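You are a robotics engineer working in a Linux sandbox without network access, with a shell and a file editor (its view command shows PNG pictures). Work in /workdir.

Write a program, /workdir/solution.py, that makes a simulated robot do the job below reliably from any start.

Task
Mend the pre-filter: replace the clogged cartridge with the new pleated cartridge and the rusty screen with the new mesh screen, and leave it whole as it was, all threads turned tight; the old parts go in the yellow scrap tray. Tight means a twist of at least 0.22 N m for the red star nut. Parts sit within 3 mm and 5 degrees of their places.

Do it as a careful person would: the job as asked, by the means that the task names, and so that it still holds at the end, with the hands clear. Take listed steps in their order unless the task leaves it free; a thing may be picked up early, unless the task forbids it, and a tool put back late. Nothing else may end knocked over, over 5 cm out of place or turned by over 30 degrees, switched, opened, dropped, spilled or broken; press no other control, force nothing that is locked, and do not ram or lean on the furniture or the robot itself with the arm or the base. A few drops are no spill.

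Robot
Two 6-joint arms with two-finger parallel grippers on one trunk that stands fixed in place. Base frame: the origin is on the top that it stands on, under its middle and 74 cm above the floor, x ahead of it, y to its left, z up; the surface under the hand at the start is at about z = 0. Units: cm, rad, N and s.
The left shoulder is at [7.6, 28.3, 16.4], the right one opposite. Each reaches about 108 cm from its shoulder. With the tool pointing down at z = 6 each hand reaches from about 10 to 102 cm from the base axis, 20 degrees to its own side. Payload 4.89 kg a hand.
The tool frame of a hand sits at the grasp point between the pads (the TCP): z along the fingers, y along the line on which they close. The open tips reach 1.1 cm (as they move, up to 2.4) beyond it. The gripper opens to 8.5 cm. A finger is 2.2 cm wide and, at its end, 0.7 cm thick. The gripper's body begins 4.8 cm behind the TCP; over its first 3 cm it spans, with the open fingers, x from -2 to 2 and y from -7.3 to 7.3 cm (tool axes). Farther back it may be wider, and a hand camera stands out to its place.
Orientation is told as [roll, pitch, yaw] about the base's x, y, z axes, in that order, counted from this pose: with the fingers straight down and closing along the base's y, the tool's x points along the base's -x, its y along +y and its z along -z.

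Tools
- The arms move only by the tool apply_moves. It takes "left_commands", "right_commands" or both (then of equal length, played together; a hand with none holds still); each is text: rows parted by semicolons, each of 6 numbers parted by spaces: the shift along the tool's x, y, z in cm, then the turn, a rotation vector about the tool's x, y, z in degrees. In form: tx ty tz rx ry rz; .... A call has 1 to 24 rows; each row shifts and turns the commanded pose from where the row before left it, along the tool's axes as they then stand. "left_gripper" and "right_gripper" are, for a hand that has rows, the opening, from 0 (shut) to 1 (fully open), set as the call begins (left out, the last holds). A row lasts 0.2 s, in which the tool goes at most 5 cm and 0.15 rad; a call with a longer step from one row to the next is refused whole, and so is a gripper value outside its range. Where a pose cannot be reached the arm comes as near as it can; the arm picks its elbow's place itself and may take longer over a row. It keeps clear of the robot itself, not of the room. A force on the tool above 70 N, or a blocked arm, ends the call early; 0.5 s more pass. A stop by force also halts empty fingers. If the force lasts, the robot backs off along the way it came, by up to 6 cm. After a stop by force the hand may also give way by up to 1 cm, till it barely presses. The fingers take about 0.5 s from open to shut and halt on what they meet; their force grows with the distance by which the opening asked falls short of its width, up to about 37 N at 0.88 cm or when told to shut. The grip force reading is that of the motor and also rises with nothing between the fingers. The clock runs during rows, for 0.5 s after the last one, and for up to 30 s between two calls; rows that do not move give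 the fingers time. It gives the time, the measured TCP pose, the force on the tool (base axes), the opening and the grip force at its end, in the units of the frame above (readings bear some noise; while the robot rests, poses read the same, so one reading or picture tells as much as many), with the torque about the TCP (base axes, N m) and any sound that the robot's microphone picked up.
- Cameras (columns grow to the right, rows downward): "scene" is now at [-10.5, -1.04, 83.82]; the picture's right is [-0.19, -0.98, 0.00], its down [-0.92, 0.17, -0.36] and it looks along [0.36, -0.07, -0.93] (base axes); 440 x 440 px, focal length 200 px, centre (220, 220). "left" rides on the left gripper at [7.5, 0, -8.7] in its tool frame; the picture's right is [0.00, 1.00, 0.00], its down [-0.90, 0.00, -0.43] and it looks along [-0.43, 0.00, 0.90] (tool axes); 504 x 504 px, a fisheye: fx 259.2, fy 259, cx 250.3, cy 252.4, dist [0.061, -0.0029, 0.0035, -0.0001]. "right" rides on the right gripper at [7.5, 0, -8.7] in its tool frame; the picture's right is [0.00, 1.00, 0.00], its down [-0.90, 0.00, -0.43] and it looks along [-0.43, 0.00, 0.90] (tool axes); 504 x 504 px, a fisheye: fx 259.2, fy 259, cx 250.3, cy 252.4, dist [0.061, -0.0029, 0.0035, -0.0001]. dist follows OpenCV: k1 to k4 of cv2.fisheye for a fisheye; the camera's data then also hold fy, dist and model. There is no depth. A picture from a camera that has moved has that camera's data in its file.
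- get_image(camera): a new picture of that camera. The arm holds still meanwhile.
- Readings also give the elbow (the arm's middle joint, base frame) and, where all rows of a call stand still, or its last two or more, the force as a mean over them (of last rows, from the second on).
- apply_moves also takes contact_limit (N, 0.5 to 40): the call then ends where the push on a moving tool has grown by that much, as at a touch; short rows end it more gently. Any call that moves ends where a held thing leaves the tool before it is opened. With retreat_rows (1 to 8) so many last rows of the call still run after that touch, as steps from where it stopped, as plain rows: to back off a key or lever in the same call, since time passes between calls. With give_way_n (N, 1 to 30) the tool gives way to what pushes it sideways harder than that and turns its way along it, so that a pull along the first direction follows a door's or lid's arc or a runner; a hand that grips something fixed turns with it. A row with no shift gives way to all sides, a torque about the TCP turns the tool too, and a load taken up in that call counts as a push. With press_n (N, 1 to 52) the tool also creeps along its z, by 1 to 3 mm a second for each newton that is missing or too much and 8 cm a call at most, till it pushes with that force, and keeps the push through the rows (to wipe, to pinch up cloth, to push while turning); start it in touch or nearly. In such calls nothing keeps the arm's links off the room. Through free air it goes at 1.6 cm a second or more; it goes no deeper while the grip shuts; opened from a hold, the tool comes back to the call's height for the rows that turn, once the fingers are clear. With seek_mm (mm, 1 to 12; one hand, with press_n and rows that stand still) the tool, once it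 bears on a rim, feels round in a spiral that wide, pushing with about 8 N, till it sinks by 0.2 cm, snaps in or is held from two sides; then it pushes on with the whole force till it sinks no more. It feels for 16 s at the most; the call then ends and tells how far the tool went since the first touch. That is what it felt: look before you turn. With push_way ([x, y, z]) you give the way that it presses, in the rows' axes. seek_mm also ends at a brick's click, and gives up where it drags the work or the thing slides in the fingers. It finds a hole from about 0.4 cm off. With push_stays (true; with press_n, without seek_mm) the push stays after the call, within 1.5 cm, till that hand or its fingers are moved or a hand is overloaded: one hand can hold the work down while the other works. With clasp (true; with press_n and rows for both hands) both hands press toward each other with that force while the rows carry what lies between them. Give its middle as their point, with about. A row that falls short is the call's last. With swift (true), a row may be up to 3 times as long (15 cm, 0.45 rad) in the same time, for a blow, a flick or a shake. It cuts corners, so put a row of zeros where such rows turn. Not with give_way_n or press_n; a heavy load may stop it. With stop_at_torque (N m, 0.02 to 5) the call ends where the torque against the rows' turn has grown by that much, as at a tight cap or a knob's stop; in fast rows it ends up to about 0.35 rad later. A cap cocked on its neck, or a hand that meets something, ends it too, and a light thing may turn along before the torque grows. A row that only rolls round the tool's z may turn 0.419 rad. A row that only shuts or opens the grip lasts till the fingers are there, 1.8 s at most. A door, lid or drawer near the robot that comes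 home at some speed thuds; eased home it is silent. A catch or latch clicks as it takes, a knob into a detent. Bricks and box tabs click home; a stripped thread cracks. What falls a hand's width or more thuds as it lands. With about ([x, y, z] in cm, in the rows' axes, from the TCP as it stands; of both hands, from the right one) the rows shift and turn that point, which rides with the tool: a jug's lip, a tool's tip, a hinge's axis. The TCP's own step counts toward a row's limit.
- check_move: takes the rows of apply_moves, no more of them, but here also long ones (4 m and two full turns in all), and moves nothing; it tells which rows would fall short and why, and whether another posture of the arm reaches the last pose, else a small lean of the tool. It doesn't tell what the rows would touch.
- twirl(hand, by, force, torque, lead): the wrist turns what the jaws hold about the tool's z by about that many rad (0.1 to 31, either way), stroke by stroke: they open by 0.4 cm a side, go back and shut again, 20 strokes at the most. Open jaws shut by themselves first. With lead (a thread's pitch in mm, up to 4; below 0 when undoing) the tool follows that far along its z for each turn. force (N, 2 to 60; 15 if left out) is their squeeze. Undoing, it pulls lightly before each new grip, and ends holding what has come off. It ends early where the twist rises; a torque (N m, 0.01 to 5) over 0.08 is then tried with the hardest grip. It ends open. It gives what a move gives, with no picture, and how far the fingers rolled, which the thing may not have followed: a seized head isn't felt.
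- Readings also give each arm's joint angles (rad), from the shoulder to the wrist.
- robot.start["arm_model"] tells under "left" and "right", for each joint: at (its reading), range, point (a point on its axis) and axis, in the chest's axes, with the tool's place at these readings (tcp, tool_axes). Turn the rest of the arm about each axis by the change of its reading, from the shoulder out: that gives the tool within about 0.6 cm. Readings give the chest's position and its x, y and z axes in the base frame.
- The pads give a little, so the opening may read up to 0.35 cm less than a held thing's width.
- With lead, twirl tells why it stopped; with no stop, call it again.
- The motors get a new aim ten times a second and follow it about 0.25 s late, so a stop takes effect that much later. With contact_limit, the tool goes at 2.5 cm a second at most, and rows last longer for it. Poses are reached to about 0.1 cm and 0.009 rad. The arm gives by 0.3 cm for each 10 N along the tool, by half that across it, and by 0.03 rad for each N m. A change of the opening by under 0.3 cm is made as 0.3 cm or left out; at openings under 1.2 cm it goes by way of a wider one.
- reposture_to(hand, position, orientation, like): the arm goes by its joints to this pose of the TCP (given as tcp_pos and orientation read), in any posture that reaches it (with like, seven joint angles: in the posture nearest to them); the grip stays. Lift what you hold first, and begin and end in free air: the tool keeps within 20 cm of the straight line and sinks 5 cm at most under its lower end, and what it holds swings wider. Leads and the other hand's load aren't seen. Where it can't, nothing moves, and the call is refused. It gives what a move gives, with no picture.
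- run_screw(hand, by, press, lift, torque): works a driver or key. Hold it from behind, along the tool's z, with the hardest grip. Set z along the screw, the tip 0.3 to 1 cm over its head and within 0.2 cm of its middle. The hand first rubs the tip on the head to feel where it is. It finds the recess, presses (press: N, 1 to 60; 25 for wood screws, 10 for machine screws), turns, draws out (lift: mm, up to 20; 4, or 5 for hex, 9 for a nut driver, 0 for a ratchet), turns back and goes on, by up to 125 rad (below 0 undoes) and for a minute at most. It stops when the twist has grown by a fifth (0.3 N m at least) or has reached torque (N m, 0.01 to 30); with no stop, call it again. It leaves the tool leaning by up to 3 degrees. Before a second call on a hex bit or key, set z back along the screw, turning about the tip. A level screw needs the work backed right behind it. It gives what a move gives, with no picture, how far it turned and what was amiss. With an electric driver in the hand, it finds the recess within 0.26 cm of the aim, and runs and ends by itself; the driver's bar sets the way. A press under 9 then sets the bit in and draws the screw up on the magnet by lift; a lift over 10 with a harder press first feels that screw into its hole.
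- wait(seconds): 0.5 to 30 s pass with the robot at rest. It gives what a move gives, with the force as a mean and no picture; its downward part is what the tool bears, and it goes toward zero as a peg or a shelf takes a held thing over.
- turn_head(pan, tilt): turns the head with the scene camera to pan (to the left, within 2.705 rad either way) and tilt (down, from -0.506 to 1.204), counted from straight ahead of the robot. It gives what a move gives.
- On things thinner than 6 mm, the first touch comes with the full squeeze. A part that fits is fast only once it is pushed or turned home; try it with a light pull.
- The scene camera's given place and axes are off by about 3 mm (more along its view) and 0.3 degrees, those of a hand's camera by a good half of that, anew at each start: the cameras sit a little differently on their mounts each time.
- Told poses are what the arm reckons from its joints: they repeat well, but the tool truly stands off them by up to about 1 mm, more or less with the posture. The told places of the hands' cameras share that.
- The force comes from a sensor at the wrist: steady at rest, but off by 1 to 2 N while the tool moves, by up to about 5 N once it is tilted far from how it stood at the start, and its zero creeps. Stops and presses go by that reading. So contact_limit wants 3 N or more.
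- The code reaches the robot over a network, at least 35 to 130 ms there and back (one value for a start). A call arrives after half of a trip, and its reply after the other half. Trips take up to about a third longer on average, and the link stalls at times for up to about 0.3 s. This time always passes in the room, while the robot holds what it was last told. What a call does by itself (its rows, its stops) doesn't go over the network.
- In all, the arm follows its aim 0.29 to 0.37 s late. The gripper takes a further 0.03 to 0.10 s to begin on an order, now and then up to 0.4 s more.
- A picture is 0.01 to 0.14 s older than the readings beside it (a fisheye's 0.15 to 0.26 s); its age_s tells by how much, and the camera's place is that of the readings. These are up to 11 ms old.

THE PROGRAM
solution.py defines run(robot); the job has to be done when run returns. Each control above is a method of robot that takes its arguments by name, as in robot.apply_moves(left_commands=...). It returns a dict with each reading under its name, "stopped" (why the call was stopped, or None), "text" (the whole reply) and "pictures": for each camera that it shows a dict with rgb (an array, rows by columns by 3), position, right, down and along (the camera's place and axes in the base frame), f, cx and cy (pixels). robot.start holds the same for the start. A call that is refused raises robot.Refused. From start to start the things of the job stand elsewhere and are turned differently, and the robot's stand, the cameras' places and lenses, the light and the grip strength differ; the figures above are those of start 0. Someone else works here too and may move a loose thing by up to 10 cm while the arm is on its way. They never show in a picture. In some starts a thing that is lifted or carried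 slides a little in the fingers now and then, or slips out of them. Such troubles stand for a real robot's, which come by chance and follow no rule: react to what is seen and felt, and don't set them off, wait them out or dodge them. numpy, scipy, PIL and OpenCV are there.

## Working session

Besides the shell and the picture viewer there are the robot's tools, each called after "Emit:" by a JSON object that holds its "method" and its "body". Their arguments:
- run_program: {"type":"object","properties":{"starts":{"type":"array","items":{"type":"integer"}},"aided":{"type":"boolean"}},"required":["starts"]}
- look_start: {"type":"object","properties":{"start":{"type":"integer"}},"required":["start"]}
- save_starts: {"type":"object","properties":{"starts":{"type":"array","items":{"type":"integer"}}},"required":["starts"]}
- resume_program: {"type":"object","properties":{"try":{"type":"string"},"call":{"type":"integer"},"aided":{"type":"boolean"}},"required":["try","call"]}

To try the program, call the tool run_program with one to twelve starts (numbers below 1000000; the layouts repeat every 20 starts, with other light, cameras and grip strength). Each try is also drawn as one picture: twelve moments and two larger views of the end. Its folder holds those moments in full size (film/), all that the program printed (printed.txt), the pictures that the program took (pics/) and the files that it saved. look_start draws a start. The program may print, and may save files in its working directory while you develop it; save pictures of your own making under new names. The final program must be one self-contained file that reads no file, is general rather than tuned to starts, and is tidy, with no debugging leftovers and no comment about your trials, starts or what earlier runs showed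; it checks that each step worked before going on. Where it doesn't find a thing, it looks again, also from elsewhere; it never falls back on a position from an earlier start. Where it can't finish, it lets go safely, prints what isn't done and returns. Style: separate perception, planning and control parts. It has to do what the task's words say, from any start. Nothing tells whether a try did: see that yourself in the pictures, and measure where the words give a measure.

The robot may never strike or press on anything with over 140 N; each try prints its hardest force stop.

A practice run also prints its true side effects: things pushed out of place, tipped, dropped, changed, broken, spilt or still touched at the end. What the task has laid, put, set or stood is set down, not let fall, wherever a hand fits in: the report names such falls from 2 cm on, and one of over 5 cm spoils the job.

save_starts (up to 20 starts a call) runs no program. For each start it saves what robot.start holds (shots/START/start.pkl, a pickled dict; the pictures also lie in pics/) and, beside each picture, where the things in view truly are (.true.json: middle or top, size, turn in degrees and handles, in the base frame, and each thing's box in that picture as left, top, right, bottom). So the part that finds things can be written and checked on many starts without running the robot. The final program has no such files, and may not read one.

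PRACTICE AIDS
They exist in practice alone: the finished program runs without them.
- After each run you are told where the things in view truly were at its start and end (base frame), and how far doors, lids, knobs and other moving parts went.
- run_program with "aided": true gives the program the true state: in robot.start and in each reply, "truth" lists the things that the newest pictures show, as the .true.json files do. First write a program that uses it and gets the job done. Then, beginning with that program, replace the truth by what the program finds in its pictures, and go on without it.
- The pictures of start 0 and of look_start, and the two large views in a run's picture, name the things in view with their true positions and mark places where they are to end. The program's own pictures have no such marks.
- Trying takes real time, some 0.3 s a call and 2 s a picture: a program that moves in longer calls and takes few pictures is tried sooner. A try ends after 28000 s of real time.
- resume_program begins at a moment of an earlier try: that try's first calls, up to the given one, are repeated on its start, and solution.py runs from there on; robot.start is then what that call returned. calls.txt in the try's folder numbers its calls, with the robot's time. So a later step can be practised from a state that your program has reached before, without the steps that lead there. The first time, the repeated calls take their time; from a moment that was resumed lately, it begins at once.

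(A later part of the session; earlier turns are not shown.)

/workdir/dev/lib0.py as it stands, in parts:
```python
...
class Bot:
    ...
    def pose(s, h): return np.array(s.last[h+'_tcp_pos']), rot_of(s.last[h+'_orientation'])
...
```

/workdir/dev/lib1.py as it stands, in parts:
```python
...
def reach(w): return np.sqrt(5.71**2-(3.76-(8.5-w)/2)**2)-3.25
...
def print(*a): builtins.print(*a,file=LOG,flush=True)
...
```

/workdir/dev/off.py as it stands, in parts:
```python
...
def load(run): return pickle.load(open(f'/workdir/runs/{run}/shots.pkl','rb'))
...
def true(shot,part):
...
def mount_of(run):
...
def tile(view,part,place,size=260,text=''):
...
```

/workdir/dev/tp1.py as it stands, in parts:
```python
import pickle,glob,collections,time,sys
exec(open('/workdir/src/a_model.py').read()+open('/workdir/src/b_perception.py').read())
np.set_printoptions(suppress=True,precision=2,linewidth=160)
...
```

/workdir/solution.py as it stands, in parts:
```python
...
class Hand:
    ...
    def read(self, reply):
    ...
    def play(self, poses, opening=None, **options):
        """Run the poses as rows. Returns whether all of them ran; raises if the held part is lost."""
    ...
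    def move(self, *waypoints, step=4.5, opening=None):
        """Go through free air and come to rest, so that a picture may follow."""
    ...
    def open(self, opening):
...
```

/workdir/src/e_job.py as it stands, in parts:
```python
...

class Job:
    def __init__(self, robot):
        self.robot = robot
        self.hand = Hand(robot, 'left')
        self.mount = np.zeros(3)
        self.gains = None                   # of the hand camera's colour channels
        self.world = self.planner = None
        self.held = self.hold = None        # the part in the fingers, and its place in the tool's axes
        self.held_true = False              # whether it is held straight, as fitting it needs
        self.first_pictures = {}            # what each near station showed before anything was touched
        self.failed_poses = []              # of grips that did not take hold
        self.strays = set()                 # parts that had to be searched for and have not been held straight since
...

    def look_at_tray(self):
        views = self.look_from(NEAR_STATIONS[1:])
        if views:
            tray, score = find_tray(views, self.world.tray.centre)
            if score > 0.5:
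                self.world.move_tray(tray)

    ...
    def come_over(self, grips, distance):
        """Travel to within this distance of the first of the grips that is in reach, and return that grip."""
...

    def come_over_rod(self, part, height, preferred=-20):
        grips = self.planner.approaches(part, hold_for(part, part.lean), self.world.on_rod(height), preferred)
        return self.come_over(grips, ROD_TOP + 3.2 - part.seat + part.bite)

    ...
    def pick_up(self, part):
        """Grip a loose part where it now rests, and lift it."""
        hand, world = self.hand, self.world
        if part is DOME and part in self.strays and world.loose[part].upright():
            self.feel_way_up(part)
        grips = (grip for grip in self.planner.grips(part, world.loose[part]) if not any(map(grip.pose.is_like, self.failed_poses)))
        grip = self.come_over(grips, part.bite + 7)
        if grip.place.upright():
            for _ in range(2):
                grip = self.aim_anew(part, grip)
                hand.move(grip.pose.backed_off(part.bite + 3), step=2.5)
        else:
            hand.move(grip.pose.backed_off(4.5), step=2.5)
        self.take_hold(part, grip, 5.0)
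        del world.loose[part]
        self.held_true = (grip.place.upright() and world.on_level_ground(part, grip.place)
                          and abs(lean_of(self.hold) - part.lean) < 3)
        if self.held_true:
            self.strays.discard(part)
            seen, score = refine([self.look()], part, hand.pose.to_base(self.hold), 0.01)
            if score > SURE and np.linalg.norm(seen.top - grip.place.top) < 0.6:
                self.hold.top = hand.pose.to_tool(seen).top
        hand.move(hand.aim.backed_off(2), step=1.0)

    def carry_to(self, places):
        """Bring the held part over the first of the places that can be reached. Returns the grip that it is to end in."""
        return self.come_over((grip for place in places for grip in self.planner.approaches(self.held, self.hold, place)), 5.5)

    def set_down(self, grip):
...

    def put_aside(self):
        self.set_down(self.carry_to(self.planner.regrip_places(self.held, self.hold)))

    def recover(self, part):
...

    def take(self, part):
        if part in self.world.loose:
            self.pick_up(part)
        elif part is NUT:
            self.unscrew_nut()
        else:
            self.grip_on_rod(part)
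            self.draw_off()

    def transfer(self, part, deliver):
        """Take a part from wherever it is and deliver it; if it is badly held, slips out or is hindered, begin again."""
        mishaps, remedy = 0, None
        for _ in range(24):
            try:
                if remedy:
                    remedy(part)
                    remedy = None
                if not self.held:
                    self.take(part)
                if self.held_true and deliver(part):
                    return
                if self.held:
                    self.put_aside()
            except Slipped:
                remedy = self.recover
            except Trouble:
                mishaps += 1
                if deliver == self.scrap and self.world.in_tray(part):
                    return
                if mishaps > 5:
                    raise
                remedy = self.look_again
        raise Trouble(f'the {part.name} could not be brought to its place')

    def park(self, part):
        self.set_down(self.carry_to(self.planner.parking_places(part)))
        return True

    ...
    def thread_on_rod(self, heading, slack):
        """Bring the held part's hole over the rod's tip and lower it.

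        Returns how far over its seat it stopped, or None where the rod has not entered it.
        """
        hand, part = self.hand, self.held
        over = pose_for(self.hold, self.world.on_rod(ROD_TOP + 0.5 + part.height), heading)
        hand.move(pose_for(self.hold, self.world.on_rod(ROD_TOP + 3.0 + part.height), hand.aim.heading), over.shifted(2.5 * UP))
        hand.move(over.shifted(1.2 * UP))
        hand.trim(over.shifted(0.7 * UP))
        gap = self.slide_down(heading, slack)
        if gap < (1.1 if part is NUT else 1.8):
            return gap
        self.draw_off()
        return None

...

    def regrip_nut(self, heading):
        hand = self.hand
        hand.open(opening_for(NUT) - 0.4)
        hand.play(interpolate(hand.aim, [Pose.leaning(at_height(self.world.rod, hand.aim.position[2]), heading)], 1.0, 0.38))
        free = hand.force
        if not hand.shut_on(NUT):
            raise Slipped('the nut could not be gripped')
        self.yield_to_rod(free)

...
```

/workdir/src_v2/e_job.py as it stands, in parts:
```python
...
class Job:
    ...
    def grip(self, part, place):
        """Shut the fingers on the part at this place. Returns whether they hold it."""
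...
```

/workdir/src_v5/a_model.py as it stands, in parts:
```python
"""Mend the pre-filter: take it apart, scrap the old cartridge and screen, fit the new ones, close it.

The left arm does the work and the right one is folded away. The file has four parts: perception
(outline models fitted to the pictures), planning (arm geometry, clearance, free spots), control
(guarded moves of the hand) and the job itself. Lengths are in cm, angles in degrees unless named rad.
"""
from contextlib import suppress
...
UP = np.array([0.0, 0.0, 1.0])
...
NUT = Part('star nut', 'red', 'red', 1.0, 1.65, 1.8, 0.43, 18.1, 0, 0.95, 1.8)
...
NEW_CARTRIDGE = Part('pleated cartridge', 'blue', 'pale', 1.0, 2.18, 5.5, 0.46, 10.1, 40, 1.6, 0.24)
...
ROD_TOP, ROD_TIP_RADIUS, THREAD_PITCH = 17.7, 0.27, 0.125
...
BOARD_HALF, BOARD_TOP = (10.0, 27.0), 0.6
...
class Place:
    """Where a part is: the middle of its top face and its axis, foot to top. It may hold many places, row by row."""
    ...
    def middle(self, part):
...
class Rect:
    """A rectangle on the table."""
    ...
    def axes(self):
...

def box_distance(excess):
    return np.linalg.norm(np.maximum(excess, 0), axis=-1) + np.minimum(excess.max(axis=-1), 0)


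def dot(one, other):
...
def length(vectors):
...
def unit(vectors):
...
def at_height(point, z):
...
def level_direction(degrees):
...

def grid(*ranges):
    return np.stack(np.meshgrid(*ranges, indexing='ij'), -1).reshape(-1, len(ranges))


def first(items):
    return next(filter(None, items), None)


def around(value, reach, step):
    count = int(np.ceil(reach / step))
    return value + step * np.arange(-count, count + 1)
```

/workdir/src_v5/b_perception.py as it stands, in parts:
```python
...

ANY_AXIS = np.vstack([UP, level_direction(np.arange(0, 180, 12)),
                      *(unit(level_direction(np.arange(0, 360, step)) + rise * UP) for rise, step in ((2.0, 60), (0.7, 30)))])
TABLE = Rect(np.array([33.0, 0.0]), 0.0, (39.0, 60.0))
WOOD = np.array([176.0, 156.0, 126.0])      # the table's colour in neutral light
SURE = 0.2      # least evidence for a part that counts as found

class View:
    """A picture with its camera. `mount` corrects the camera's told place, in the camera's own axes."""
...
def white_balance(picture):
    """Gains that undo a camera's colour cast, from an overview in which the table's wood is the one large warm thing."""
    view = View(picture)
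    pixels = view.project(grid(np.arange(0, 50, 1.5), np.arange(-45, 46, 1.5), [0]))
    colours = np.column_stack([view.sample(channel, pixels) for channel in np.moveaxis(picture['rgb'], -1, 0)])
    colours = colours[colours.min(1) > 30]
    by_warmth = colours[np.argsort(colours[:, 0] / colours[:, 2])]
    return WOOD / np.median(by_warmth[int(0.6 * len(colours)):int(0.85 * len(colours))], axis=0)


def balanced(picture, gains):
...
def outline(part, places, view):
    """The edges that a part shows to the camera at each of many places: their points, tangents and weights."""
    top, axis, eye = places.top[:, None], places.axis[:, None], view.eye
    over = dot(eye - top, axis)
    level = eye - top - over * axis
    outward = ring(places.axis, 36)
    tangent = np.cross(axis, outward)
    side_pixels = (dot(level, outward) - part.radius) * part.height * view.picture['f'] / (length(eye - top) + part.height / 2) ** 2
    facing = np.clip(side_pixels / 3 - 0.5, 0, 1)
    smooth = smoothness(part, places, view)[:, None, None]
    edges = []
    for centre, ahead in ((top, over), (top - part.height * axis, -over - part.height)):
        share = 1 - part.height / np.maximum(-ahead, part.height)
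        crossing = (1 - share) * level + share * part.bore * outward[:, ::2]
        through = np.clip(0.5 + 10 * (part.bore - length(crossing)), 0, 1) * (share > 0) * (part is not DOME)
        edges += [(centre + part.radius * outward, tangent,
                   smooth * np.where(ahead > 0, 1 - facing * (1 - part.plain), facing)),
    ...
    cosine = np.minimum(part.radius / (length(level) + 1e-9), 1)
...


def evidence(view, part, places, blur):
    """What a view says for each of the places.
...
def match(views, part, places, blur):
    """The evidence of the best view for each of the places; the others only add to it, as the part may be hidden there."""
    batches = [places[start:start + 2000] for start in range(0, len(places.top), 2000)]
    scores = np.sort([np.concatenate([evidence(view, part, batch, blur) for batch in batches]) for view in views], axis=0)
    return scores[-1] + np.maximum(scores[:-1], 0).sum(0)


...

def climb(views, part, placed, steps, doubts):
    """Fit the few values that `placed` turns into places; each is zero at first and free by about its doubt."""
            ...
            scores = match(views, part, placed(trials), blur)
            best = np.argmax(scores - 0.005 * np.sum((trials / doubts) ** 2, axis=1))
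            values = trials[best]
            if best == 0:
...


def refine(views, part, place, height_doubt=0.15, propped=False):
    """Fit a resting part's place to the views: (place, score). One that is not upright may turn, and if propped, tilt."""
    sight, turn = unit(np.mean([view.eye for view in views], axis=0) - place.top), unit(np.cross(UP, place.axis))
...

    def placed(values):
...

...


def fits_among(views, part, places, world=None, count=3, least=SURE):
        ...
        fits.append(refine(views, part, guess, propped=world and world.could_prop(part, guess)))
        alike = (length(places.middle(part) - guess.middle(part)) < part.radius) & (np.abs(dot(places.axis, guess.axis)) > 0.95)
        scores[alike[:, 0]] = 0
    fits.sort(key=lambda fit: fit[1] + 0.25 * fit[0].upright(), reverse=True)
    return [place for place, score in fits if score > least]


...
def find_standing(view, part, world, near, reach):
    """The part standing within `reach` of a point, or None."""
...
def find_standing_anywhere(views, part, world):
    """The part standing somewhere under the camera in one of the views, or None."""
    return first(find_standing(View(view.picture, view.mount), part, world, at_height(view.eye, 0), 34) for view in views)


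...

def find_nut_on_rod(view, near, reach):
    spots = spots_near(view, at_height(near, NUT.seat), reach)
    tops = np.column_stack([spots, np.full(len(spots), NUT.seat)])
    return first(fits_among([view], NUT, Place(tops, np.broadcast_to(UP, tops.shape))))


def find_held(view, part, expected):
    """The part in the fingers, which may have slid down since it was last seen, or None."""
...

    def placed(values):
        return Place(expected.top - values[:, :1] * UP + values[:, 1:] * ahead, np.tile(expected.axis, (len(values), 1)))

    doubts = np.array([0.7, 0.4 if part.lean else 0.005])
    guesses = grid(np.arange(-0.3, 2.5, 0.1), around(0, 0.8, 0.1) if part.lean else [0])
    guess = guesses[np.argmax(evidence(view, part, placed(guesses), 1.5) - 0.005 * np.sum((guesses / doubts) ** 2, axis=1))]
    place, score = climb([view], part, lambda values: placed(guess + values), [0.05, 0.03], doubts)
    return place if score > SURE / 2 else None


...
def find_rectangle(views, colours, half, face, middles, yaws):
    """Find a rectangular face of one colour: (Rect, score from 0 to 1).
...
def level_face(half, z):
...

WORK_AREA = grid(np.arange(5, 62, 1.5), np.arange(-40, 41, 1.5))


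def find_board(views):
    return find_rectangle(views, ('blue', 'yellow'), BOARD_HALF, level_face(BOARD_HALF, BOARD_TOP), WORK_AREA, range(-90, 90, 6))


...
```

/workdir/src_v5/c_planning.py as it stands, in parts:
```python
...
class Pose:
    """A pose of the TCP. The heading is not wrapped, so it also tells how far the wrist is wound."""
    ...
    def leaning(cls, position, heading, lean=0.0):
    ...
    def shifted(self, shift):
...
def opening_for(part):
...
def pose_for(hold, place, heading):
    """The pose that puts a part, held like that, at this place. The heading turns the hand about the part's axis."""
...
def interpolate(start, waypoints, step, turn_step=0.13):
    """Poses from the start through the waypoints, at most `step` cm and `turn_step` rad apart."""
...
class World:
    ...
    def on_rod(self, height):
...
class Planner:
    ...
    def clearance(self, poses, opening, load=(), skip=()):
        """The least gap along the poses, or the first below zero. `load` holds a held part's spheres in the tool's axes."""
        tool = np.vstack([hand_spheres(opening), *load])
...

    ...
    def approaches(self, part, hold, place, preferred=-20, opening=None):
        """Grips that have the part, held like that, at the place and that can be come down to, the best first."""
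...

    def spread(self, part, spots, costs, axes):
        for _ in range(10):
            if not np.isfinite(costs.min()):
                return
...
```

```bash
cd /workdir; python - <<'E'
def edit(p,pairs):
    s=open(p).read()
    for a,b in pairs:
        assert s.count(a)==1,a; s=s.replace(a,b)
    open(p,'w').write(s)
edit('src/a_model.py',[
('''"""Mend the pre-filter: take it apart, scrap the old cartridge and screen, fit the new ones, close it.

The left arm does the work and the right one is folded away. The file has four parts: perception
(outline models fitted to the pictures), planning (arm geometry, clearance, free spots), control
(guarded moves of the hand) and the job itself. Lengths are in cm, angles in degrees unless named rad.
"""''','''"""Mend the pre-filter: take it apart, scrap the old cartridge and screen, fit the new ones, close it.

The left arm does the work and the right one is folded away. After the shapes of the things, the file has
four parts: perception (outline models fitted to the pictures), planning (arm geometry, clearance, free spots),
control (guarded moves of the hand) and the job itself. Lengths are in cm, angles in degrees unless named rad.
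"""'''),
('''def first(items):
    return''','''def first(items):
    """The first item that is not None, or None."""
    return'''),
('''def around(value, reach, step):
''','''def around(value, reach, step):
    """Values a step apart, to this reach on either side of a value."""
'''),
('''def box_distance(excess):
''','''def box_distance(excess):
    """Signed distance from a box, given how far a point lies beyond its faces along each axis."""
'''),
('''def grid(*ranges):
''','''def grid(*ranges):
    """Every combination of the ranges' values, row by row."""
'''),
])
edit('src/b_perception.py',[
('''ANY_AXIS = np.vstack([UP, level_direction(np.arange(0, 180, 12)),
                      *(unit(level_direction(np.arange(0, 360, step)) + rise * UP) for rise, step in ((2.0, 60), (0.7, 30)))])
TABLE = Rect(np.array([33.0, 0.0]), 0.0, (39.0, 60.0))
''','''ANY_AXIS = np.vstack([UP, level_direction(np.arange(0, 180, 12)),
                      unit(level_direction(np.arange(0, 360, 60)) + 2.0 * UP),
                      unit(level_direction(np.arange(0, 360, 30)) + 0.7 * UP)])
TABLE = Rect(np.array([33.0, 0.0]), 0.0, (39.0, 60.0))      # the top that the robot stands on, as far as it works there
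'''),
('''"""Gains that undo a camera's colour cast, from an overview in which the table's wood is the one large warm thing."""''',
 '''"""Gains that undo a camera's colour cast, from an overview in which the table is the one large warm thing."""'''),
('''    side_pixels = (dot(level, outward) - part.radius) * part.height * view.picture['f'] / (length(eye - top) + part.height / 2) ** 2
''','''    distance = length(eye - top) + part.height / 2
    side_pixels = (dot(level, outward) - part.radius) * part.height * view.picture['f'] / distance ** 2
'''),
('''    """The evidence of the best view for each of the places; the others only add to it, as the part may be hidden there."""''',
 '''    """The best view's evidence for each of the places; the others only add to it, as they may not show the part."""'''),
('''    scores = np.sort([np.concatenate([evidence(view, part, batch, blur) for batch in batches]) for view in views], axis=0)
''','''    scores = np.sort([np.hstack([evidence(view, part, batch, blur) for batch in batches]) for view in views], axis=0)
'''),
('''"""Fit a resting part's place to the views: (place, score). One that is not upright may turn, and if propped, tilt."""''',
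 '''"""Fit a resting part's place to the views: (place, score). Unless upright it may turn and, if propped, tilt."""'''),
('''        alike = (length(places.middle(part) - guess.middle(part)) < part.radius) & (np.abs(dot(places.axis, guess.axis)) > 0.95)
        scores[alike[:, 0]] = 0
''','''        close = np.linalg.norm(places.middle(part) - guess.middle(part), axis=1) < part.radius
        scores[close & (np.abs(places.axis @ guess.axis) > 0.95)] = 0
'''),
('''    return first(find_standing(View(view.picture, view.mount), part, world, at_height(view.eye, 0), 34) for view in views)
''','''    uncompared = (View(view.picture, view.mount) for view in views)
    return first(find_standing(view, part, world, at_height(view.eye, 0), 34) for view in uncompared)
'''),
('''        return Place(expected.top - values[:, :1] * UP + values[:, 1:] * ahead, np.tile(expected.axis, (len(values), 1)))
''','''        tops = expected.top - values[:, :1] * UP + values[:, 1:] * ahead
        return Place(tops, np.broadcast_to(expected.axis, tops.shape))
'''),
('''    guess = guesses[np.argmax(evidence(view, part, placed(guesses), 1.5) - 0.005 * np.sum((guesses / doubts) ** 2, axis=1))]
''','''    guess = guesses[likeliest(evidence(view, part, placed(guesses), 1.5), guesses, doubts)]
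'''),
('''            best = np.argmax(scores - 0.005 * np.sum((trials / doubts) ** 2, axis=1))
''','''            best = likeliest(scores, trials, doubts)
'''),
('''def climb(views''','''def likeliest(scores, values, doubts):
    """The row of values with the best score, less a little for straying from zero by more than the doubts."""
    return np.argmax(scores - 0.005 * np.sum((values / doubts) ** 2, axis=1))


def climb(views'''),
('''    return find_rectangle(views, ('blue', 'yellow'), BOARD_HALF, level_face(BOARD_HALF, BOARD_TOP), WORK_AREA, range(-90, 90, 6))
''','''    face = level_face(BOARD_HALF, BOARD_TOP)
    return find_rectangle(views, ('blue', 'yellow'), BOARD_HALF, face, WORK_AREA, range(-90, 90, 6))
'''),
('''

WORK_AREA = grid(np.arange(5, 62, 1.5), np.arange(-40, 41, 1.5))

''','''
'''),
('''WOOD = np''','''WORK_AREA = grid(np.arange(5, 62, 1.5), np.arange(-40, 41, 1.5))
WOOD = np'''),
('''def find_nut_on_rod(view, near, reach):
''','''def find_nut_on_rod(view, near, reach):
    """The nut at the height of its seat within `reach` of a point, or None."""
'''),
])
edit('src/c_planning.py',[
('''"""The least gap along the poses, or the first below zero. `load` holds a held part's spheres in the tool's axes."""''',
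 '''"""The least gap along the poses, or the first below zero. `load` is a held part's spheres in tool axes."""'''),
('''    def spread(self, part, spots, costs, axes):
''','''    def spread(self, part, spots, costs, axes):
        """Resting places on the cheapest few spots that lie well apart."""
'''),
])
edit('src/e_job.py',[
('''        grips = (grip for grip in self.planner.grips(part, world.loose[part]) if not any(map(grip.pose.is_like, self.failed_poses)))
''','''        grips = (grip for grip in self.planner.grips(part, world.loose[part])
                 if not any(map(grip.pose.is_like, self.failed_poses)))
'''),
('''        """Bring the held part over the first of the places that can be reached. Returns the grip that it is to end in."""
        return self.come_over((grip for place in places for grip in self.planner.approaches(self.held, self.hold, place)), 5.5)
''','''        """Bring the held part over the first of the places in reach. Returns the grip that it is to end in."""
        grips = (grip for place in places for grip in self.planner.approaches(self.held, self.hold, place))
        return self.come_over(grips, 5.5)
'''),
('''"""Take a part from wherever it is and deliver it; if it is badly held, slips out or is hindered, begin again."""''',
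 '''"""Take a part from where it is and deliver it; if it is badly held, slips out or is hindered, begin again."""'''),
('''        hand.move(pose_for(self.hold, self.world.on_rod(ROD_TOP + 3.0 + part.height), hand.aim.heading), over.shifted(2.5 * UP))
''','''        unturned = pose_for(self.hold, self.world.on_rod(ROD_TOP + 3.0 + part.height), hand.aim.heading)
        hand.move(unturned, over.shifted(2.5 * UP))
'''),
('''    def regrip_nut(self, heading):
        hand = self.hand
        hand.open(opening_for(NUT) - 0.4)
        hand.play(interpolate(hand.aim, [Pose.leaning(at_height(self.world.rod, hand.aim.position[2]), heading)], 1.0, 0.38))
''','''    def regrip_nut(self, heading):
        """Let go of the nut on the rod, turn the hand to this heading and grip it again."""
        hand = self.hand
        hand.open(opening_for(NUT) - 0.4)
        turned = Pose.leaning(at_height(self.world.rod, hand.aim.position[2]), heading)
        hand.play(interpolate(hand.aim, [turned], 1.0, 0.38))
'''),
('''class Job:
    def __init__''','''class Job:
    """The steps of the repair, and what has been learnt on the way."""

    def __init__'''),
('''    def look_at_tray(self):
''','''    def look_at_tray(self):
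        """Note where the tray stands now."""
'''),
('''    def put_aside(self):
''','''    def put_aside(self):
        """Put the held part down where it can be taken afresh."""
'''),
('''    def take(self, part):
''','''    def take(self, part):
        """Get the part into the fingers and clear of where it was."""
'''),
('''    def park(self, part):
''','''    def park(self, part):
        """Stand the held part on the table till it is needed again."""
'''),
('''    def come_over_rod(self, part, height, preferred=-20):
''','''    def come_over_rod(self, part, height, preferred=-20):
        """Travel to above the rod, for a part whose top is at this height on it. Returns the grip."""
'''),
])
E
awk 'length>120 {print FILENAME":"FNR": "$0}' src/*.py; dev/build.sh final; sed -n '/^def level_face/,/^def find_tray/p' solution.py; python dev/ts2.py; python - <<'E'
exec(open('/workdir/dev/off.py').read())
S=load('021_start109'); m=mount_of('021_start109'); g=white_balance(S[0]['pic'])
for s in S:
    if 'line_up' in s['tag']:
        print(s['tag'], end=' ')
        break
v=View(balanced(s['pic'],g),m); t=true(s,NEW_CARTRIDGE); e=Place(np.array(t['centre'])+UP*2.75+[0,0,0.4],UP); print(t['centre'],find_held(v,NEW_CARTRIDGE,e).middle(NEW_CARTRIDGE))
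E
```

```text
1519 solution.py
def level_face(half, z):
    return (0, 0, z), (half[0], 0, 0), (0, half[1], 0)


def find_board(views):
    face = level_face(BOARD_HALF, BOARD_TOP)
    return find_rectangle(views, ('blue', 'yellow'), BOARD_HALF, face, WORK_AREA, range(-90, 90, 6))


def find_tray(views, near=None):
[1.07 0.9  0.79]
pleated cartridge [ 9.75 19.33  3.29] [([9.9, 19.4, 3.4], 0), ([9.9, 19.4, 3.4], 0), ([9.9, 19.4, 3.4], 0)]
mesh screen [28.46 21.38  2.23] [([28.0, 21.6, 2.7], 15), ([28.0, 21.6, 2.7], 15), ([28.0, 21.6, 2.7], 15)]
[0.85 0.87 0.85]
Rect(centre=array([ 17.35, -19.35]), yaw=-0.9, half=(8.5, 6.5)) Rect(centre=array([ 15.65, -22.3 ]), yaw=np.float64(-21.8), half=(8.5, 6.5)) 0.9103901
star nut [ 32.2 -10.1   0.9] 0
collar [ 32.2 -18.1   0.5] 0
dome [ 24.5 -15.    3.3] 91
rusty screen [ 12.5 -22.7   3.3] 0
mesh screen [17.   0.4 12.4] 0
clogged cartridge [ 18.8 -22.4   3.8] 0
pleated cartridge [17.   0.5  7.4] 0
(array([ 24.44, -15.46,   2.94]), array([-0.95,  0.31,  0.03])) 9.016114711761475
fit:plea/line_up [22.1, -1.3, 23.5] [22.18 -1.33 23.61]
```

Emit:
{"method": "run_program", "body": {"starts": [217,218,219,220,221,222,223,224,225,226,227,228]}}

```text
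start 217: the program ran to its end; ended at 704 s after 375 calls; force stops 0; side effects: none; picture: runs/022_start217/film.png
truly, at the start (base frame, cm): pleated cartridge middle [27.8, 18.3, 3.2], turned 42.0 degrees; mesh screen middle [15.1, 21.4, 2.9], turned -64.0 degrees; clear sight dome middle [17.0, 0.5, 9.9], turned -90.0 degrees; black sealing collar middle [17.0, 0.5, 15.8], turned -90.0 degrees; red star nut middle [17.0, 0.5, 17.2], turned -90.0 degrees; clogged cartridge middle [17.0, 0.5, 7.4], turned -90.0 degrees; rusty screen middle [17.0, 0.5, 12.4], turned -90.0 degrees; scrap tray top [17.0, -19.0, 1.0], turned -90.0 degrees; pre-filter leaflet middle [49.4, 4.8, 13.3], turned -86.0 degrees
truly, at the end (base frame, cm): mesh screen middle [17.2, 0.4, 12.4], turned -64.0 degrees; clear sight dome middle [17.1, 0.4, 9.9], turned -89.0 degrees; black sealing collar middle [17.2, 0.3, 15.8], turned -87.0 degrees; red star nut middle [17.2, 0.4, 17.2], turned -152.0 degrees; clogged cartridge middle [20.4, -18.0, 3.8], turned -90.0 degrees; rusty screen middle [14.1, -19.8, 3.3], turned -90.0 degrees; scrap tray top [17.0, -19.0, 1.0], turned -90.0 degrees; brass pre-filter head middle [17.2, 0.4, 9.2], turned -90.0 degrees; blue service board middle [17.0, 0.5, 0.3], turned -90.0 degrees; yellow scrap tray middle [17.0, -19.0, 2.1], turned -90.0 degrees; pre-filter leaflet middle [49.4, 4.8, 13.3], turned -86.0 degrees

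start 218: the program ran to its end; ended at 703 s after 381 calls; force stops 0; side effects: none; picture: runs/022_start218/film.png
truly, at the start (base frame, cm): pleated cartridge middle [14.2, 22.0, 3.4], turned 154.0 degrees; mesh screen middle [28.7, 24.0, 2.6], turned -172.0 degrees; clear sight dome middle [17.0, 0.5, 9.9], turned -90.0 degrees; black sealing collar middle [17.0, 0.5, 15.8], turned -90.0 degrees; red star nut middle [17.0, 0.5, 17.2], turned -90.0 degrees; clogged cartridge middle [17.0, 0.5, 7.4], turned -90.0 degrees; rusty screen middle [17.0, 0.5, 12.4], turned -90.0 degrees; scrap tray top [17.0, -19.0, 1.0], turned -90.0 degrees; pre-filter leaflet middle [50.2, 8.5, 13.3], turned -86.0 degrees
truly, at the end (base frame, cm): mesh screen middle [17.1, 0.3, 12.4], turned -164.0 degrees; clear sight dome middle [17.1, 0.4, 9.9], turned -91.0 degrees; black sealing collar middle [17.2, 0.4, 15.8], turned -32.0 degrees; red star nut middle [17.1, 0.4, 17.2], turned -43.0 degrees; clogged cartridge middle [19.8, -19.9, 3.8], turned -111.0 degrees; rusty screen middle [13.7, -18.1, 3.3], turned -90.0 degrees; scrap tray top [17.0, -19.0, 1.0], turned -90.0 degrees; brass pre-filter head middle [17.1, 0.4, 9.2], turned -90.0 degrees; blue service board middle [17.0, 0.4, 0.3], turned -90.0 degrees; yellow scrap tray middle [17.0, -19.0, 2.1], turned -90.0 degrees; pre-filter leaflet middle [50.2, 8.5, 13.3], turned -86.0 degrees

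start 219: the program ran to its end; ended at 619 s after 321 calls; force stops 0; side effects: none; picture: runs/022_start219/film.png
truly, at the start (base frame, cm): pleated cartridge middle [20.0, 14.5, 3.4], turned -90.0 degrees; mesh screen middle [12.2, 24.6, 2.9], turned 13.0 degrees; clear sight dome middle [17.0, 0.5, 9.9], turned -90.0 degrees; black sealing collar middle [17.0, 0.5, 15.8], turned -90.0 degrees; red star nut middle [17.0, 0.5, 17.2], turned -90.0 degrees; clogged cartridge middle [17.0, 0.5, 7.4], turned -90.0 degrees; rusty screen middle [17.0, 0.5, 12.4], turned -90.0 degrees; scrap tray top [17.0, -19.0, 1.0], turned -90.0 degrees; pre-filter leaflet middle [47.7, 4.6, 13.3], turned -92.0 degrees
truly, at the end (base frame, cm): mesh screen middle [17.1, 0.3, 12.4], turned 12.0 degrees; clear sight dome middle [17.1, 0.3, 9.9], turned -91.0 degrees; black sealing collar middle [17.1, 0.4, 15.8], turned -94.0 degrees; red star nut middle [17.1, 0.4, 17.2], turned -156.0 degrees; clogged cartridge middle [20.2, -18.0, 3.8], turned -90.0 degrees; rusty screen middle [14.1, -19.8, 3.3], turned -90.0 degrees; scrap tray top [17.0, -19.0, 1.0], turned -90.0 degrees; brass pre-filter head middle [17.1, 0.4, 9.2], turned -90.0 degrees; blue service board middle [17.0, 0.4, 0.3], turned -90.0 degrees; yellow scrap tray middle [17.0, -19.0, 2.1], turned -90.0 degrees; pre-filter leaflet middle [47.7, 4.6, 13.3], turned -92.0 degrees

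start 220: the program ran to its end; ended at 635 s after 330 calls; force stops 0; side effects: none; picture: runs/022_start220/film.png
truly, at the start (base frame, cm): pleated cartridge middle [29.0, 24.7, 3.1], turned -138.0 degrees; mesh screen middle [10.0, 22.1, 2.9], turned 160.0 degrees; clear sight dome middle [17.0, 0.5, 9.9], turned -90.0 degrees; red star nut middle [17.0, 0.5, 17.2], turned -90.0 degrees; clogged cartridge middle [17.0, 0.5, 7.4], turned -90.0 degrees; rusty screen middle [17.0, 0.5, 12.4], turned -90.0 degrees; scrap tray top [17.0, -19.0, 1.0], turned -90.0 degrees; pre-filter leaflet middle [49.2, 2.1, 13.3], turned -88.0 degrees
truly, at the end (base frame, cm): mesh screen middle [17.0, 0.4, 12.4], turned 160.0 degrees; clear sight dome middle [17.0, 0.6, 9.9], turned -91.0 degrees; black sealing collar middle [17.0, 0.5, 15.8], turned -89.0 degrees; red star nut middle [17.0, 0.5, 17.2], turned -152.0 degrees; clogged cartridge middle [19.7, -17.8, 3.8], turned -94.0 degrees; rusty screen middle [13.7, -19.8, 3.3], turned -91.0 degrees; scrap tray top [17.0, -19.0, 1.0], turned -90.0 degrees; brass pre-filter head middle [17.0, 0.5, 9.2], turned -90.0 degrees; blue service board middle [17.0, 0.5, 0.3], turned -90.0 degrees; yellow scrap tray middle [17.0, -19.0, 2.1], turned -90.0 degrees; pre-filter leaflet middle [49.2, 2.1, 13.3], turned -88.0 degrees

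start 221: the program ran to its end; ended at 609 s after 314 calls; force stops 0; side effects: none; picture: runs/022_start221/film.png
truly, at the start (base frame, cm): pleated cartridge middle [10.1, 23.6, 3.4], turned 62.0 degrees; mesh screen middle [22.3, 25.6, 2.9], turned 178.0 degrees; clear sight dome middle [17.0, 5.5, 9.9], turned -90.0 degrees; red star nut middle [17.0, 5.5, 17.2], turned -90.0 degrees; clogged cartridge middle [17.0, 5.5, 7.4], turned -90.0 degrees; rusty screen middle [17.0, 5.5, 12.4], turned -90.0 degrees; scrap tray top [17.0, -14.0, 1.0], turned -90.0 degrees; pre-filter leaflet middle [49.0, 5.9, 13.3], turned -95.0 degrees
truly, at the end (base frame, cm): mesh screen middle [17.1, 5.5, 12.4], turned 177.0 degrees; clear sight dome middle [17.1, 5.5, 9.9], turned -94.0 degrees; black sealing collar middle [17.1, 5.5, 15.8], turned -83.0 degrees; red star nut middle [17.1, 5.5, 17.2], turned -149.0 degrees; clogged cartridge middle [20.1, -13.3, 3.8], turned -93.0 degrees; rusty screen middle [13.9, -15.0, 3.3], turned -91.0 degrees; scrap tray top [17.0, -14.0, 1.0], turned -90.0 degrees; brass pre-filter head middle [17.1, 5.5, 9.2], turned -90.0 degrees; blue service board middle [17.0, 5.5, 0.3], turned -90.0 degrees; yellow scrap tray middle [17.0, -14.0, 2.1], turned -90.0 degrees; pre-filter leaflet middle [49.0, 5.9, 13.3], turned -95.0 degrees

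start 222: the program ran to its end; ended at 731 s after 399 calls; force stops 0; side effects: none; picture: runs/022_start222/film.png
truly, at the start (base frame, cm): pleated cartridge middle [28.1, 22.7, 3.2], turned 70.0 degrees; mesh screen middle [10.4, 24.6, 2.9], turned 147.0 degrees; clear sight dome middle [17.0, 0.5, 9.9], turned -90.0 degrees; black sealing collar middle [17.0, 0.5, 15.8], turned -90.0 degrees; red star nut middle [17.0, 0.5, 17.2], turned -90.0 degrees; clogged cartridge middle [17.0, 0.5, 7.4], turned -90.0 degrees; rusty screen middle [17.0, 0.5, 12.4], turned -90.0 degrees; scrap tray top [17.0, -19.0, 1.0], turned -90.0 degrees; pre-filter leaflet middle [48.1, 5.3, 13.3], turned -91.0 degrees
truly, at the end (base frame, cm): mesh screen middle [17.1, 0.4, 12.4], turned 156.0 degrees; clear sight dome middle [17.2, 0.4, 9.9], turned -95.0 degrees; black sealing collar middle [17.1, 0.5, 15.8], turned -88.0 degrees; red star nut middle [17.1, 0.5, 17.2], turned -102.0 degrees; clogged cartridge middle [20.2, -17.2, 3.8], turned -91.0 degrees; rusty screen middle [14.1, -19.1, 3.3], turned -96.0 degrees; scrap tray top [17.0, -19.0, 1.0], turned -90.0 degrees; brass pre-filter head middle [17.1, 0.5, 9.2], turned -90.0 degrees; blue service board middle [17.0, 0.5, 0.3], turned -90.0 degrees; yellow scrap tray middle [17.0, -19.0, 2.1], turned -90.0 degrees; pre-filter leaflet middle [48.1, 5.3, 13.3], turned -91.0 degrees

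start 223: the program ran to its end; ended at 597 s after 319 calls; force stops 0; side effects: none; picture: runs/022_start223/film.png
truly, at the start (base frame, cm): pleated cartridge middle [12.1, 21.3, 3.4], turned -164.0 degrees; mesh screen middle [10.2, 11.3, 2.9], turned -126.0 degrees; clear sight dome middle [17.0, 0.5, 9.9], turned -90.0 degrees; red star nut middle [17.0, 0.5, 17.2], turned -90.0 degrees; clogged cartridge middle [17.0, 0.5, 7.4], turned -90.0 degrees; rusty screen middle [17.0, 0.5, 12.4], turned -90.0 degrees; scrap tray top [17.0, -19.0, 1.0], turned -90.0 degrees; pre-filter leaflet middle [49.6, 10.3, 13.3], turned -103.0 degrees
truly, at the end (base frame, cm): mesh screen middle [17.0, 0.5, 12.4], turned -147.0 degrees; clear sight dome middle [17.1, 0.6, 9.9], turned -92.0 degrees; black sealing collar middle [17.1, 0.6, 15.8], turned -91.0 degrees; red star nut middle [17.0, 0.6, 17.2], turned -97.0 degrees; clogged cartridge middle [20.3, -19.7, 3.8], turned -111.0 degrees; rusty screen middle [14.2, -17.8, 3.3], turned -91.0 degrees; scrap tray top [17.0, -19.0, 1.0], turned -90.0 degrees; brass pre-filter head middle [17.0, 0.6, 9.2], turned -90.0 degrees; blue service board middle [17.0, 0.5, 0.3], turned -90.0 degrees; yellow scrap tray middle [17.0, -19.0, 2.1], turned -90.0 degrees; pre-filter leaflet middle [49.6, 10.3, 13.3], turned -103.0 degrees

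start 224: the program ran to its end; ended at 671 s after 359 calls; force stops 0; side effects: none; picture: runs/022_start224/film.png
truly, at the start (base frame, cm): pleated cartridge middle [13.4, 17.5, 3.4], turned -74.0 degrees; mesh screen middle [28.3, 23.1, 2.6], turned 82.0 degrees; clear sight dome middle [17.0, 0.5, 9.9], turned -90.0 degrees; black sealing collar middle [17.0, 0.5, 15.8], turned -90.0 degrees; red star nut middle [17.0, 0.5, 17.2], turned -90.0 degrees; clogged cartridge middle [17.0, 0.5, 7.4], turned -90.0 degrees; rusty screen middle [17.0, 0.5, 12.4], turned -90.0 degrees; scrap tray top [17.0, -19.0, 1.0], turned -90.0 degrees; pre-filter leaflet middle [48.8, 7.5, 13.3], turned -83.0 degrees
truly, at the end (base frame, cm): mesh screen middle [16.9, 0.5, 12.4], turned 87.0 degrees; clear sight dome middle [16.9, 0.4, 9.9], turned -81.0 degrees; black sealing collar middle [17.0, 0.4, 15.8], turned -89.0 degrees; red star nut middle [16.9, 0.5, 17.2], turned -153.0 degrees; clogged cartridge middle [19.9, -20.2, 3.8], turned -110.0 degrees; rusty screen middle [14.0, -18.2, 3.3], turned -90.0 degrees; scrap tray top [17.0, -19.0, 1.0], turned -90.0 degrees; brass pre-filter head middle [16.9, 0.5, 9.2], turned -90.0 degrees; blue service board middle [17.0, 0.5, 0.3], turned -90.0 degrees; yellow scrap tray middle [17.0, -19.0, 2.1], turned -90.0 degrees; pre-filter leaflet middle [48.8, 7.5, 13.3], turned -83.0 degrees

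start 225: the program ran to its end; ended at 605 s after 317 calls; force stops 0; side effects: none; picture: runs/022_start225/film.png
truly, at the start (base frame, cm): pleated cartridge middle [9.2, 6.3, 3.4], turned -179.0 degrees; mesh screen middle [12.9, 15.2, 2.9], turned 91.0 degrees; clear sight dome middle [17.0, -4.5, 9.9], turned -90.0 degrees; black sealing collar middle [17.0, -4.5, 15.8], turned -90.0 degrees; red star nut middle [17.0, -4.5, 17.2], turned -90.0 degrees; clogged cartridge middle [17.0, -4.5, 7.4], turned -90.0 degrees; rusty screen middle [17.0, -4.5, 12.4], turned -90.0 degrees; scrap tray top [17.0, -24.0, 1.0], turned -90.0 degrees; pre-filter leaflet middle [45.4, 0.7, 13.3], turned -91.0 degrees
truly, at the end (base frame, cm): mesh screen middle [16.9, -4.4, 12.4], turned 100.0 degrees; clear sight dome middle [17.1, -4.5, 9.9], turned -91.0 degrees; black sealing collar middle [17.0, -4.5, 15.8], turned -88.0 degrees; red star nut middle [17.0, -4.4, 17.2], turned -149.0 degrees; clogged cartridge middle [20.1, -22.6, 3.8], turned -91.0 degrees; rusty screen middle [13.9, -24.4, 3.3], turned -81.0 degrees; scrap tray top [17.0, -24.0, 1.0], turned -90.0 degrees; brass pre-filter head middle [17.0, -4.4, 9.2], turned -90.0 degrees; blue service board middle [17.0, -4.5, 0.3], turned -90.0 degrees; yellow scrap tray middle [17.0, -24.0, 2.1], turned -90.0 degrees; pre-filter leaflet middle [45.4, 0.7, 13.3], turned -91.0 degrees

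start 226: the program ran to its end; ended at 602 s after 323 calls; force stops 0; side effects: none; picture: runs/022_start226/film.png
truly, at the start (base frame, cm): pleated cartridge middle [9.9, 19.4, 3.4], turned -105.0 degrees; mesh screen middle [28.0, 21.6, 2.7], turned 124.0 degrees; clear sight dome middle [17.0, 0.5, 9.9], turned -90.0 degrees; black sealing collar middle [17.0, 0.5, 15.8], turned -90.0 degrees; red star nut middle [17.0, 0.5, 17.2], turned -90.0 degrees; clogged cartridge middle [17.0, 0.5, 7.4], turned -90.0 degrees; rusty screen middle [17.0, 0.5, 12.4], turned -90.0 degrees; scrap tray top [17.0, -19.0, 1.0], turned -90.0 degrees; pre-filter leaflet middle [49.2, 6.8, 13.3], turned -97.0 degrees
truly, at the end (base frame, cm): mesh screen middle [17.0, 0.4, 12.4], turned 105.0 degrees; clear sight dome middle [17.1, 0.4, 9.9], turned -80.0 degrees; black sealing collar middle [17.1, 0.4, 15.8], turned -89.0 degrees; red star nut middle [17.0, 0.5, 17.2], turned -61.0 degrees; clogged cartridge middle [20.2, -18.2, 3.7], turned -91.0 degrees; rusty screen middle [14.1, -20.1, 3.2], turned -90.0 degrees; scrap tray top [17.0, -19.0, 1.0], turned -90.0 degrees; brass pre-filter head middle [17.0, 0.5, 9.2], turned -90.0 degrees; blue service board middle [17.0, 0.5, 0.3], turned -90.0 degrees; yellow scrap tray middle [17.0, -19.0, 2.1], turned -90.0 degrees; pre-filter leaflet middle [49.2, 6.8, 13.3], turned -97.0 degrees

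start 227: the program ran to its end; ended at 598 s after 322 calls; force stops 0; side effects: none; picture: runs/022_start227/film.png
truly, at the start (base frame, cm): pleated cartridge middle [28.3, 22.7, 3.1], turned -97.0 degrees; mesh screen middle [16.5, 24.3, 2.9], turned -86.0 degrees; clear sight dome middle [17.0, 5.5, 9.9], turned -90.0 degrees; black sealing collar middle [17.0, 5.5, 15.8], turned -90.0 degrees; red star nut middle [17.0, 5.5, 17.2], turned -90.0 degrees; clogged cartridge middle [17.0, 5.5, 7.4], turned -90.0 degrees; rusty screen middle [17.0, 5.5, 12.4], turned -90.0 degrees; scrap tray top [17.0, -14.0, 1.0], turned -90.0 degrees; pre-filter leaflet middle [48.7, 7.8, 13.3], turned -95.0 degrees
truly, at the end (base frame, cm): mesh screen middle [16.9, 5.4, 12.4], turned -87.0 degrees; clear sight dome middle [17.1, 5.4, 9.9], turned -91.0 degrees; black sealing collar middle [17.0, 5.4, 15.8], turned -89.0 degrees; red star nut middle [17.0, 5.4, 17.2], turned -80.0 degrees; clogged cartridge middle [20.2, -13.0, 3.8], turned -91.0 degrees; rusty screen middle [13.9, -15.0, 3.3], turned -91.0 degrees; scrap tray top [17.0, -14.0, 1.0], turned -90.0 degrees; brass pre-filter head middle [17.0, 5.4, 9.2], turned -90.0 degrees; blue service board middle [17.0, 5.5, 0.3], turned -90.0 degrees; yellow scrap tray middle [17.0, -14.0, 2.1], turned -90.0 degrees; pre-filter leaflet middle [48.7, 7.8, 13.3], turned -95.0 degrees

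start 228: the program ran to its end; ended at 604 s after 337 calls; force stops 0; side effects: none; picture: runs/022_start228/film.png
truly, at the start (base frame, cm): pleated cartridge middle [15.6, 17.7, 3.4], turned 38.0 degrees; mesh screen middle [28.0, 20.2, 2.7], turned -44.0 degrees; clear sight dome middle [17.0, 0.5, 9.9], turned -90.0 degrees; red star nut middle [17.0, 0.5, 17.2], turned -90.0 degrees; clogged cartridge middle [17.0, 0.5, 7.4], turned -90.0 degrees; rusty screen middle [17.0, 0.5, 12.4], turned -90.0 degrees; scrap tray top [17.0, -19.0, 1.0], turned -90.0 degrees; pre-filter leaflet middle [49.7, 3.3, 13.3], turned -99.0 degrees
truly, at the end (base frame, cm): mesh screen middle [17.0, 0.4, 12.4], turned -40.0 degrees; clear sight dome middle [17.0, 0.4, 9.9], turned -95.0 degrees; black sealing collar middle [17.1, 0.4, 15.8], turned -91.0 degrees; red star nut middle [17.0, 0.4, 17.2], turned -92.0 degrees; clogged cartridge middle [19.8, -19.8, 3.8], turned -111.0 degrees; rusty screen middle [13.7, -17.7, 3.3], turned -93.0 degrees; scrap tray top [17.0, -19.0, 1.0], turned -90.0 degrees; brass pre-filter head middle [17.0, 0.4, 9.2], turned -90.0 degrees; blue service board middle [17.0, 0.5, 0.3], turned -90.0 degrees; yellow scrap tray middle [17.0, -19.0, 2.1], turned -90.0 degrees; pre-filter leaflet middle [49.7, 3.3, 13.3], turned -99.0 degrees
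```

View /workdir/runs/022_start218/film.png

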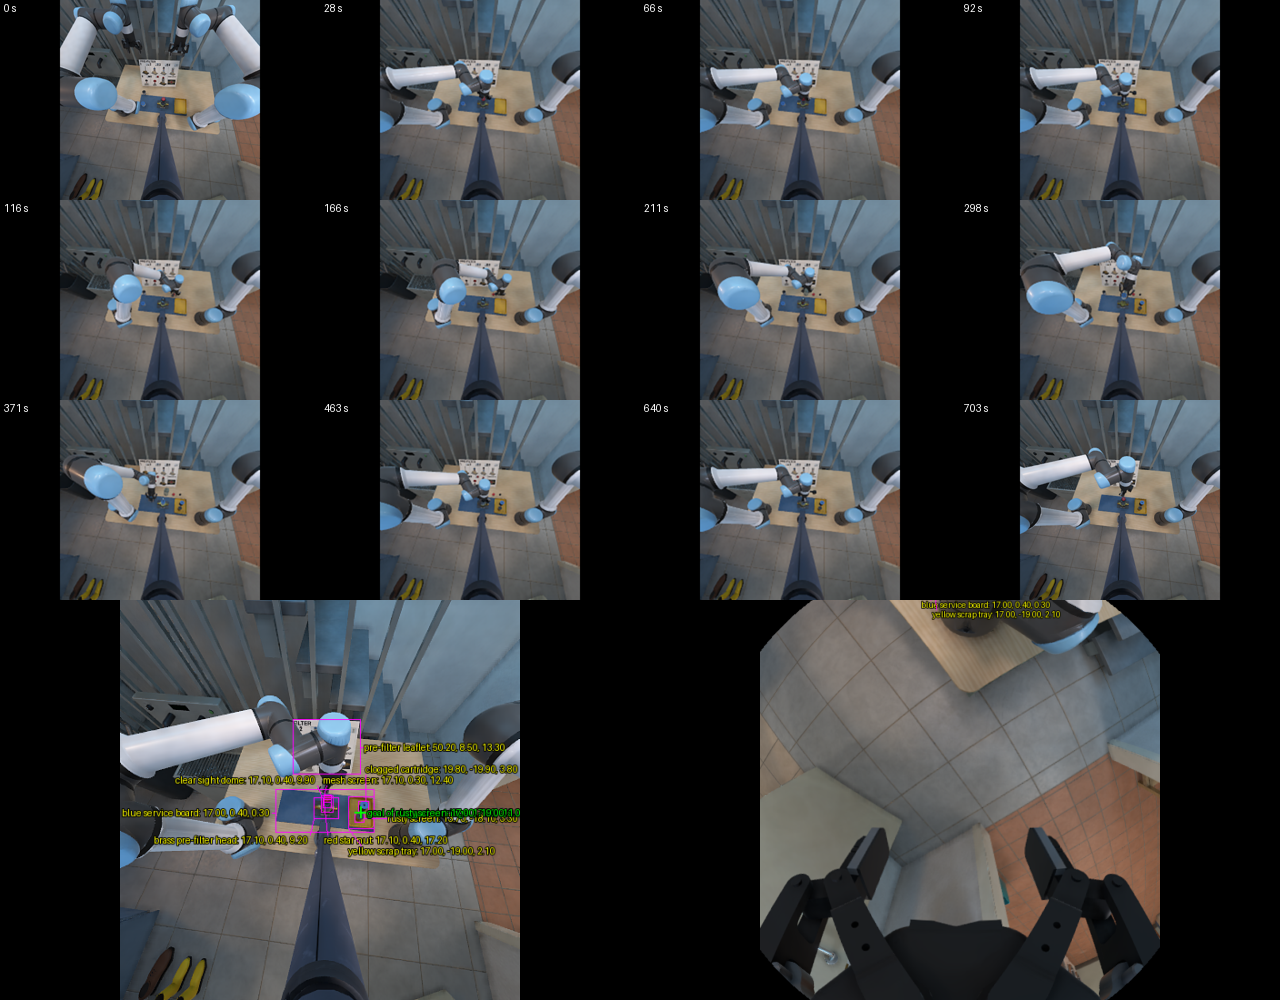

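```bash
cd /workdir; cp solution.py final_v5.py; md5sum solution.py; grep -ho "heard[^}]*" runs/02[01]_*/log.txt | sort | uniq -c; wc -c runs/022_*/printed.txt | tail -13 | awk '{printf $1" "}'; echo; for s in 218 226 227; do tail -1 runs/022_start$s/calls.txt; done; for d in runs/021_*; do awk '/> tighten_nut/{f=1} /< tighten_nut/{f=0} f' $d/log.txt | grep -o "Tz[-0-9.]*" | tr -d 'Tz' | tr '\n' ' '; echo; done
```

```text
d8aba1fb12d4cbe451c3276610911a32  solution.py
0 0 0 0 0 0 0 0 0 0 0 0 0 
381 702.8 s apply_moves
323 602.0 s apply_moves
322 598.3 s apply_moves
-0.02 -0.02 -0.03 -0.02 0.21 0.28 0.36 
0.01 0.01 0.01 -0.01 0.31 0.37 
0.01 0.00 0.01 0.00 0.28 0.17 0.02 0.40 
0.00 0.00 -0.03 0.01 0.01 0.18 0.26 0.34 
0.00 -0.01 -0.02 -0.01 0.01 0.25 0.30 0.34 
-0.01 -0.01 -0.04 -0.04 0.21 0.29 0.36 
```

```bash
cd /workdir; cat > solution.py <<'E'
def run(robot):
    r = robot.wait(seconds=0.5)
    drop = r['left_tcp_pos'][2] - 18.95
    robot.apply_moves(left_commands='0 0 0 0 0 0', left_gripper=0.62)
    robot.apply_moves(left_commands=';'.join(['0 0 %.3f 0 0 0' % (drop / 8)] * 8 + ['0 0 0 0 0 0'] * 2))
    robot.apply_moves(left_commands='0 0 0 0 0 0', left_gripper=0.0)
    r = robot.wait(seconds=0.5); zero = r['left_torque'][2]; out = []
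    for _ in range(22):
        r = robot.apply_moves(left_commands='0 0 0 0 0 -1;0 0 0 0 0 -1')
        out.append('%.2f' % (zero - r['left_torque'][2]))
    print('width', r['left_width'], 'twist against loosening, 2 degrees a step:', *out)
    robot.apply_moves(left_commands='0 0 0 0 0 0', left_gripper=0.62)
E
```

```text
(no output)
```

Emit:
{"method": "resume_program", "body": {"try": "022_start226", "call": 323}}

```text
start 226: the program ran to its end; ended at 634 s after 28 calls; force stops 0; side effects: none; picture: runs/023_start226/film.png
truly, at the start (base frame, cm): pleated cartridge middle [9.9, 19.4, 3.4], turned -105.0 degrees; mesh screen middle [28.0, 21.6, 2.7], turned 124.0 degrees; clear sight dome middle [17.0, 0.5, 9.9], turned -90.0 degrees; black sealing collar middle [17.0, 0.5, 15.8], turned -90.0 degrees; red star nut middle [17.0, 0.5, 17.2], turned -90.0 degrees; clogged cartridge middle [17.0, 0.5, 7.4], turned -90.0 degrees; rusty screen middle [17.0, 0.5, 12.4], turned -90.0 degrees; scrap tray top [17.0, -19.0, 1.0], turned -90.0 degrees; pre-filter leaflet middle [49.2, 6.8, 13.3], turned -97.0 degrees
truly, at the end (base frame, cm): pleated cartridge middle [17.1, 0.4, 7.4], turned -105.0 degrees; mesh screen middle [17.0, 0.4, 12.4], turned 105.0 degrees; clear sight dome middle [17.1, 0.4, 10.0], turned -80.0 degrees; black sealing collar middle [17.0, 0.4, 15.8], turned -89.0 degrees; red star nut middle [17.0, 0.5, 17.2], turned -17.0 degrees; clogged cartridge middle [20.2, -18.2, 3.7], turned -91.0 degrees; rusty screen middle [14.1, -20.1, 3.2], turned -90.0 degrees; scrap tray top [17.0, -19.0, 1.0], turned -90.0 degrees; brass pre-filter head middle [17.0, 0.5, 9.2], turned -90.0 degrees; blue service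 board middle [17.0, 0.5, 0.3], turned -90.0 degrees; yellow scrap tray middle [17.0, -19.0, 2.1], turned -90.0 degrees; pre-filter leaflet middle [49.2, 6.8, 13.3], turned -97.0 degrees
width 3.31 twist against loosening, 2 degrees a step: 0.26 0.21 0.19 0.16 0.15 0.12 0.10 0.09 0.06 0.06 0.05 0.04 0.04 0.05 0.04 0.04 0.05 0.04 0.03 0.04 0.04 0.03
```

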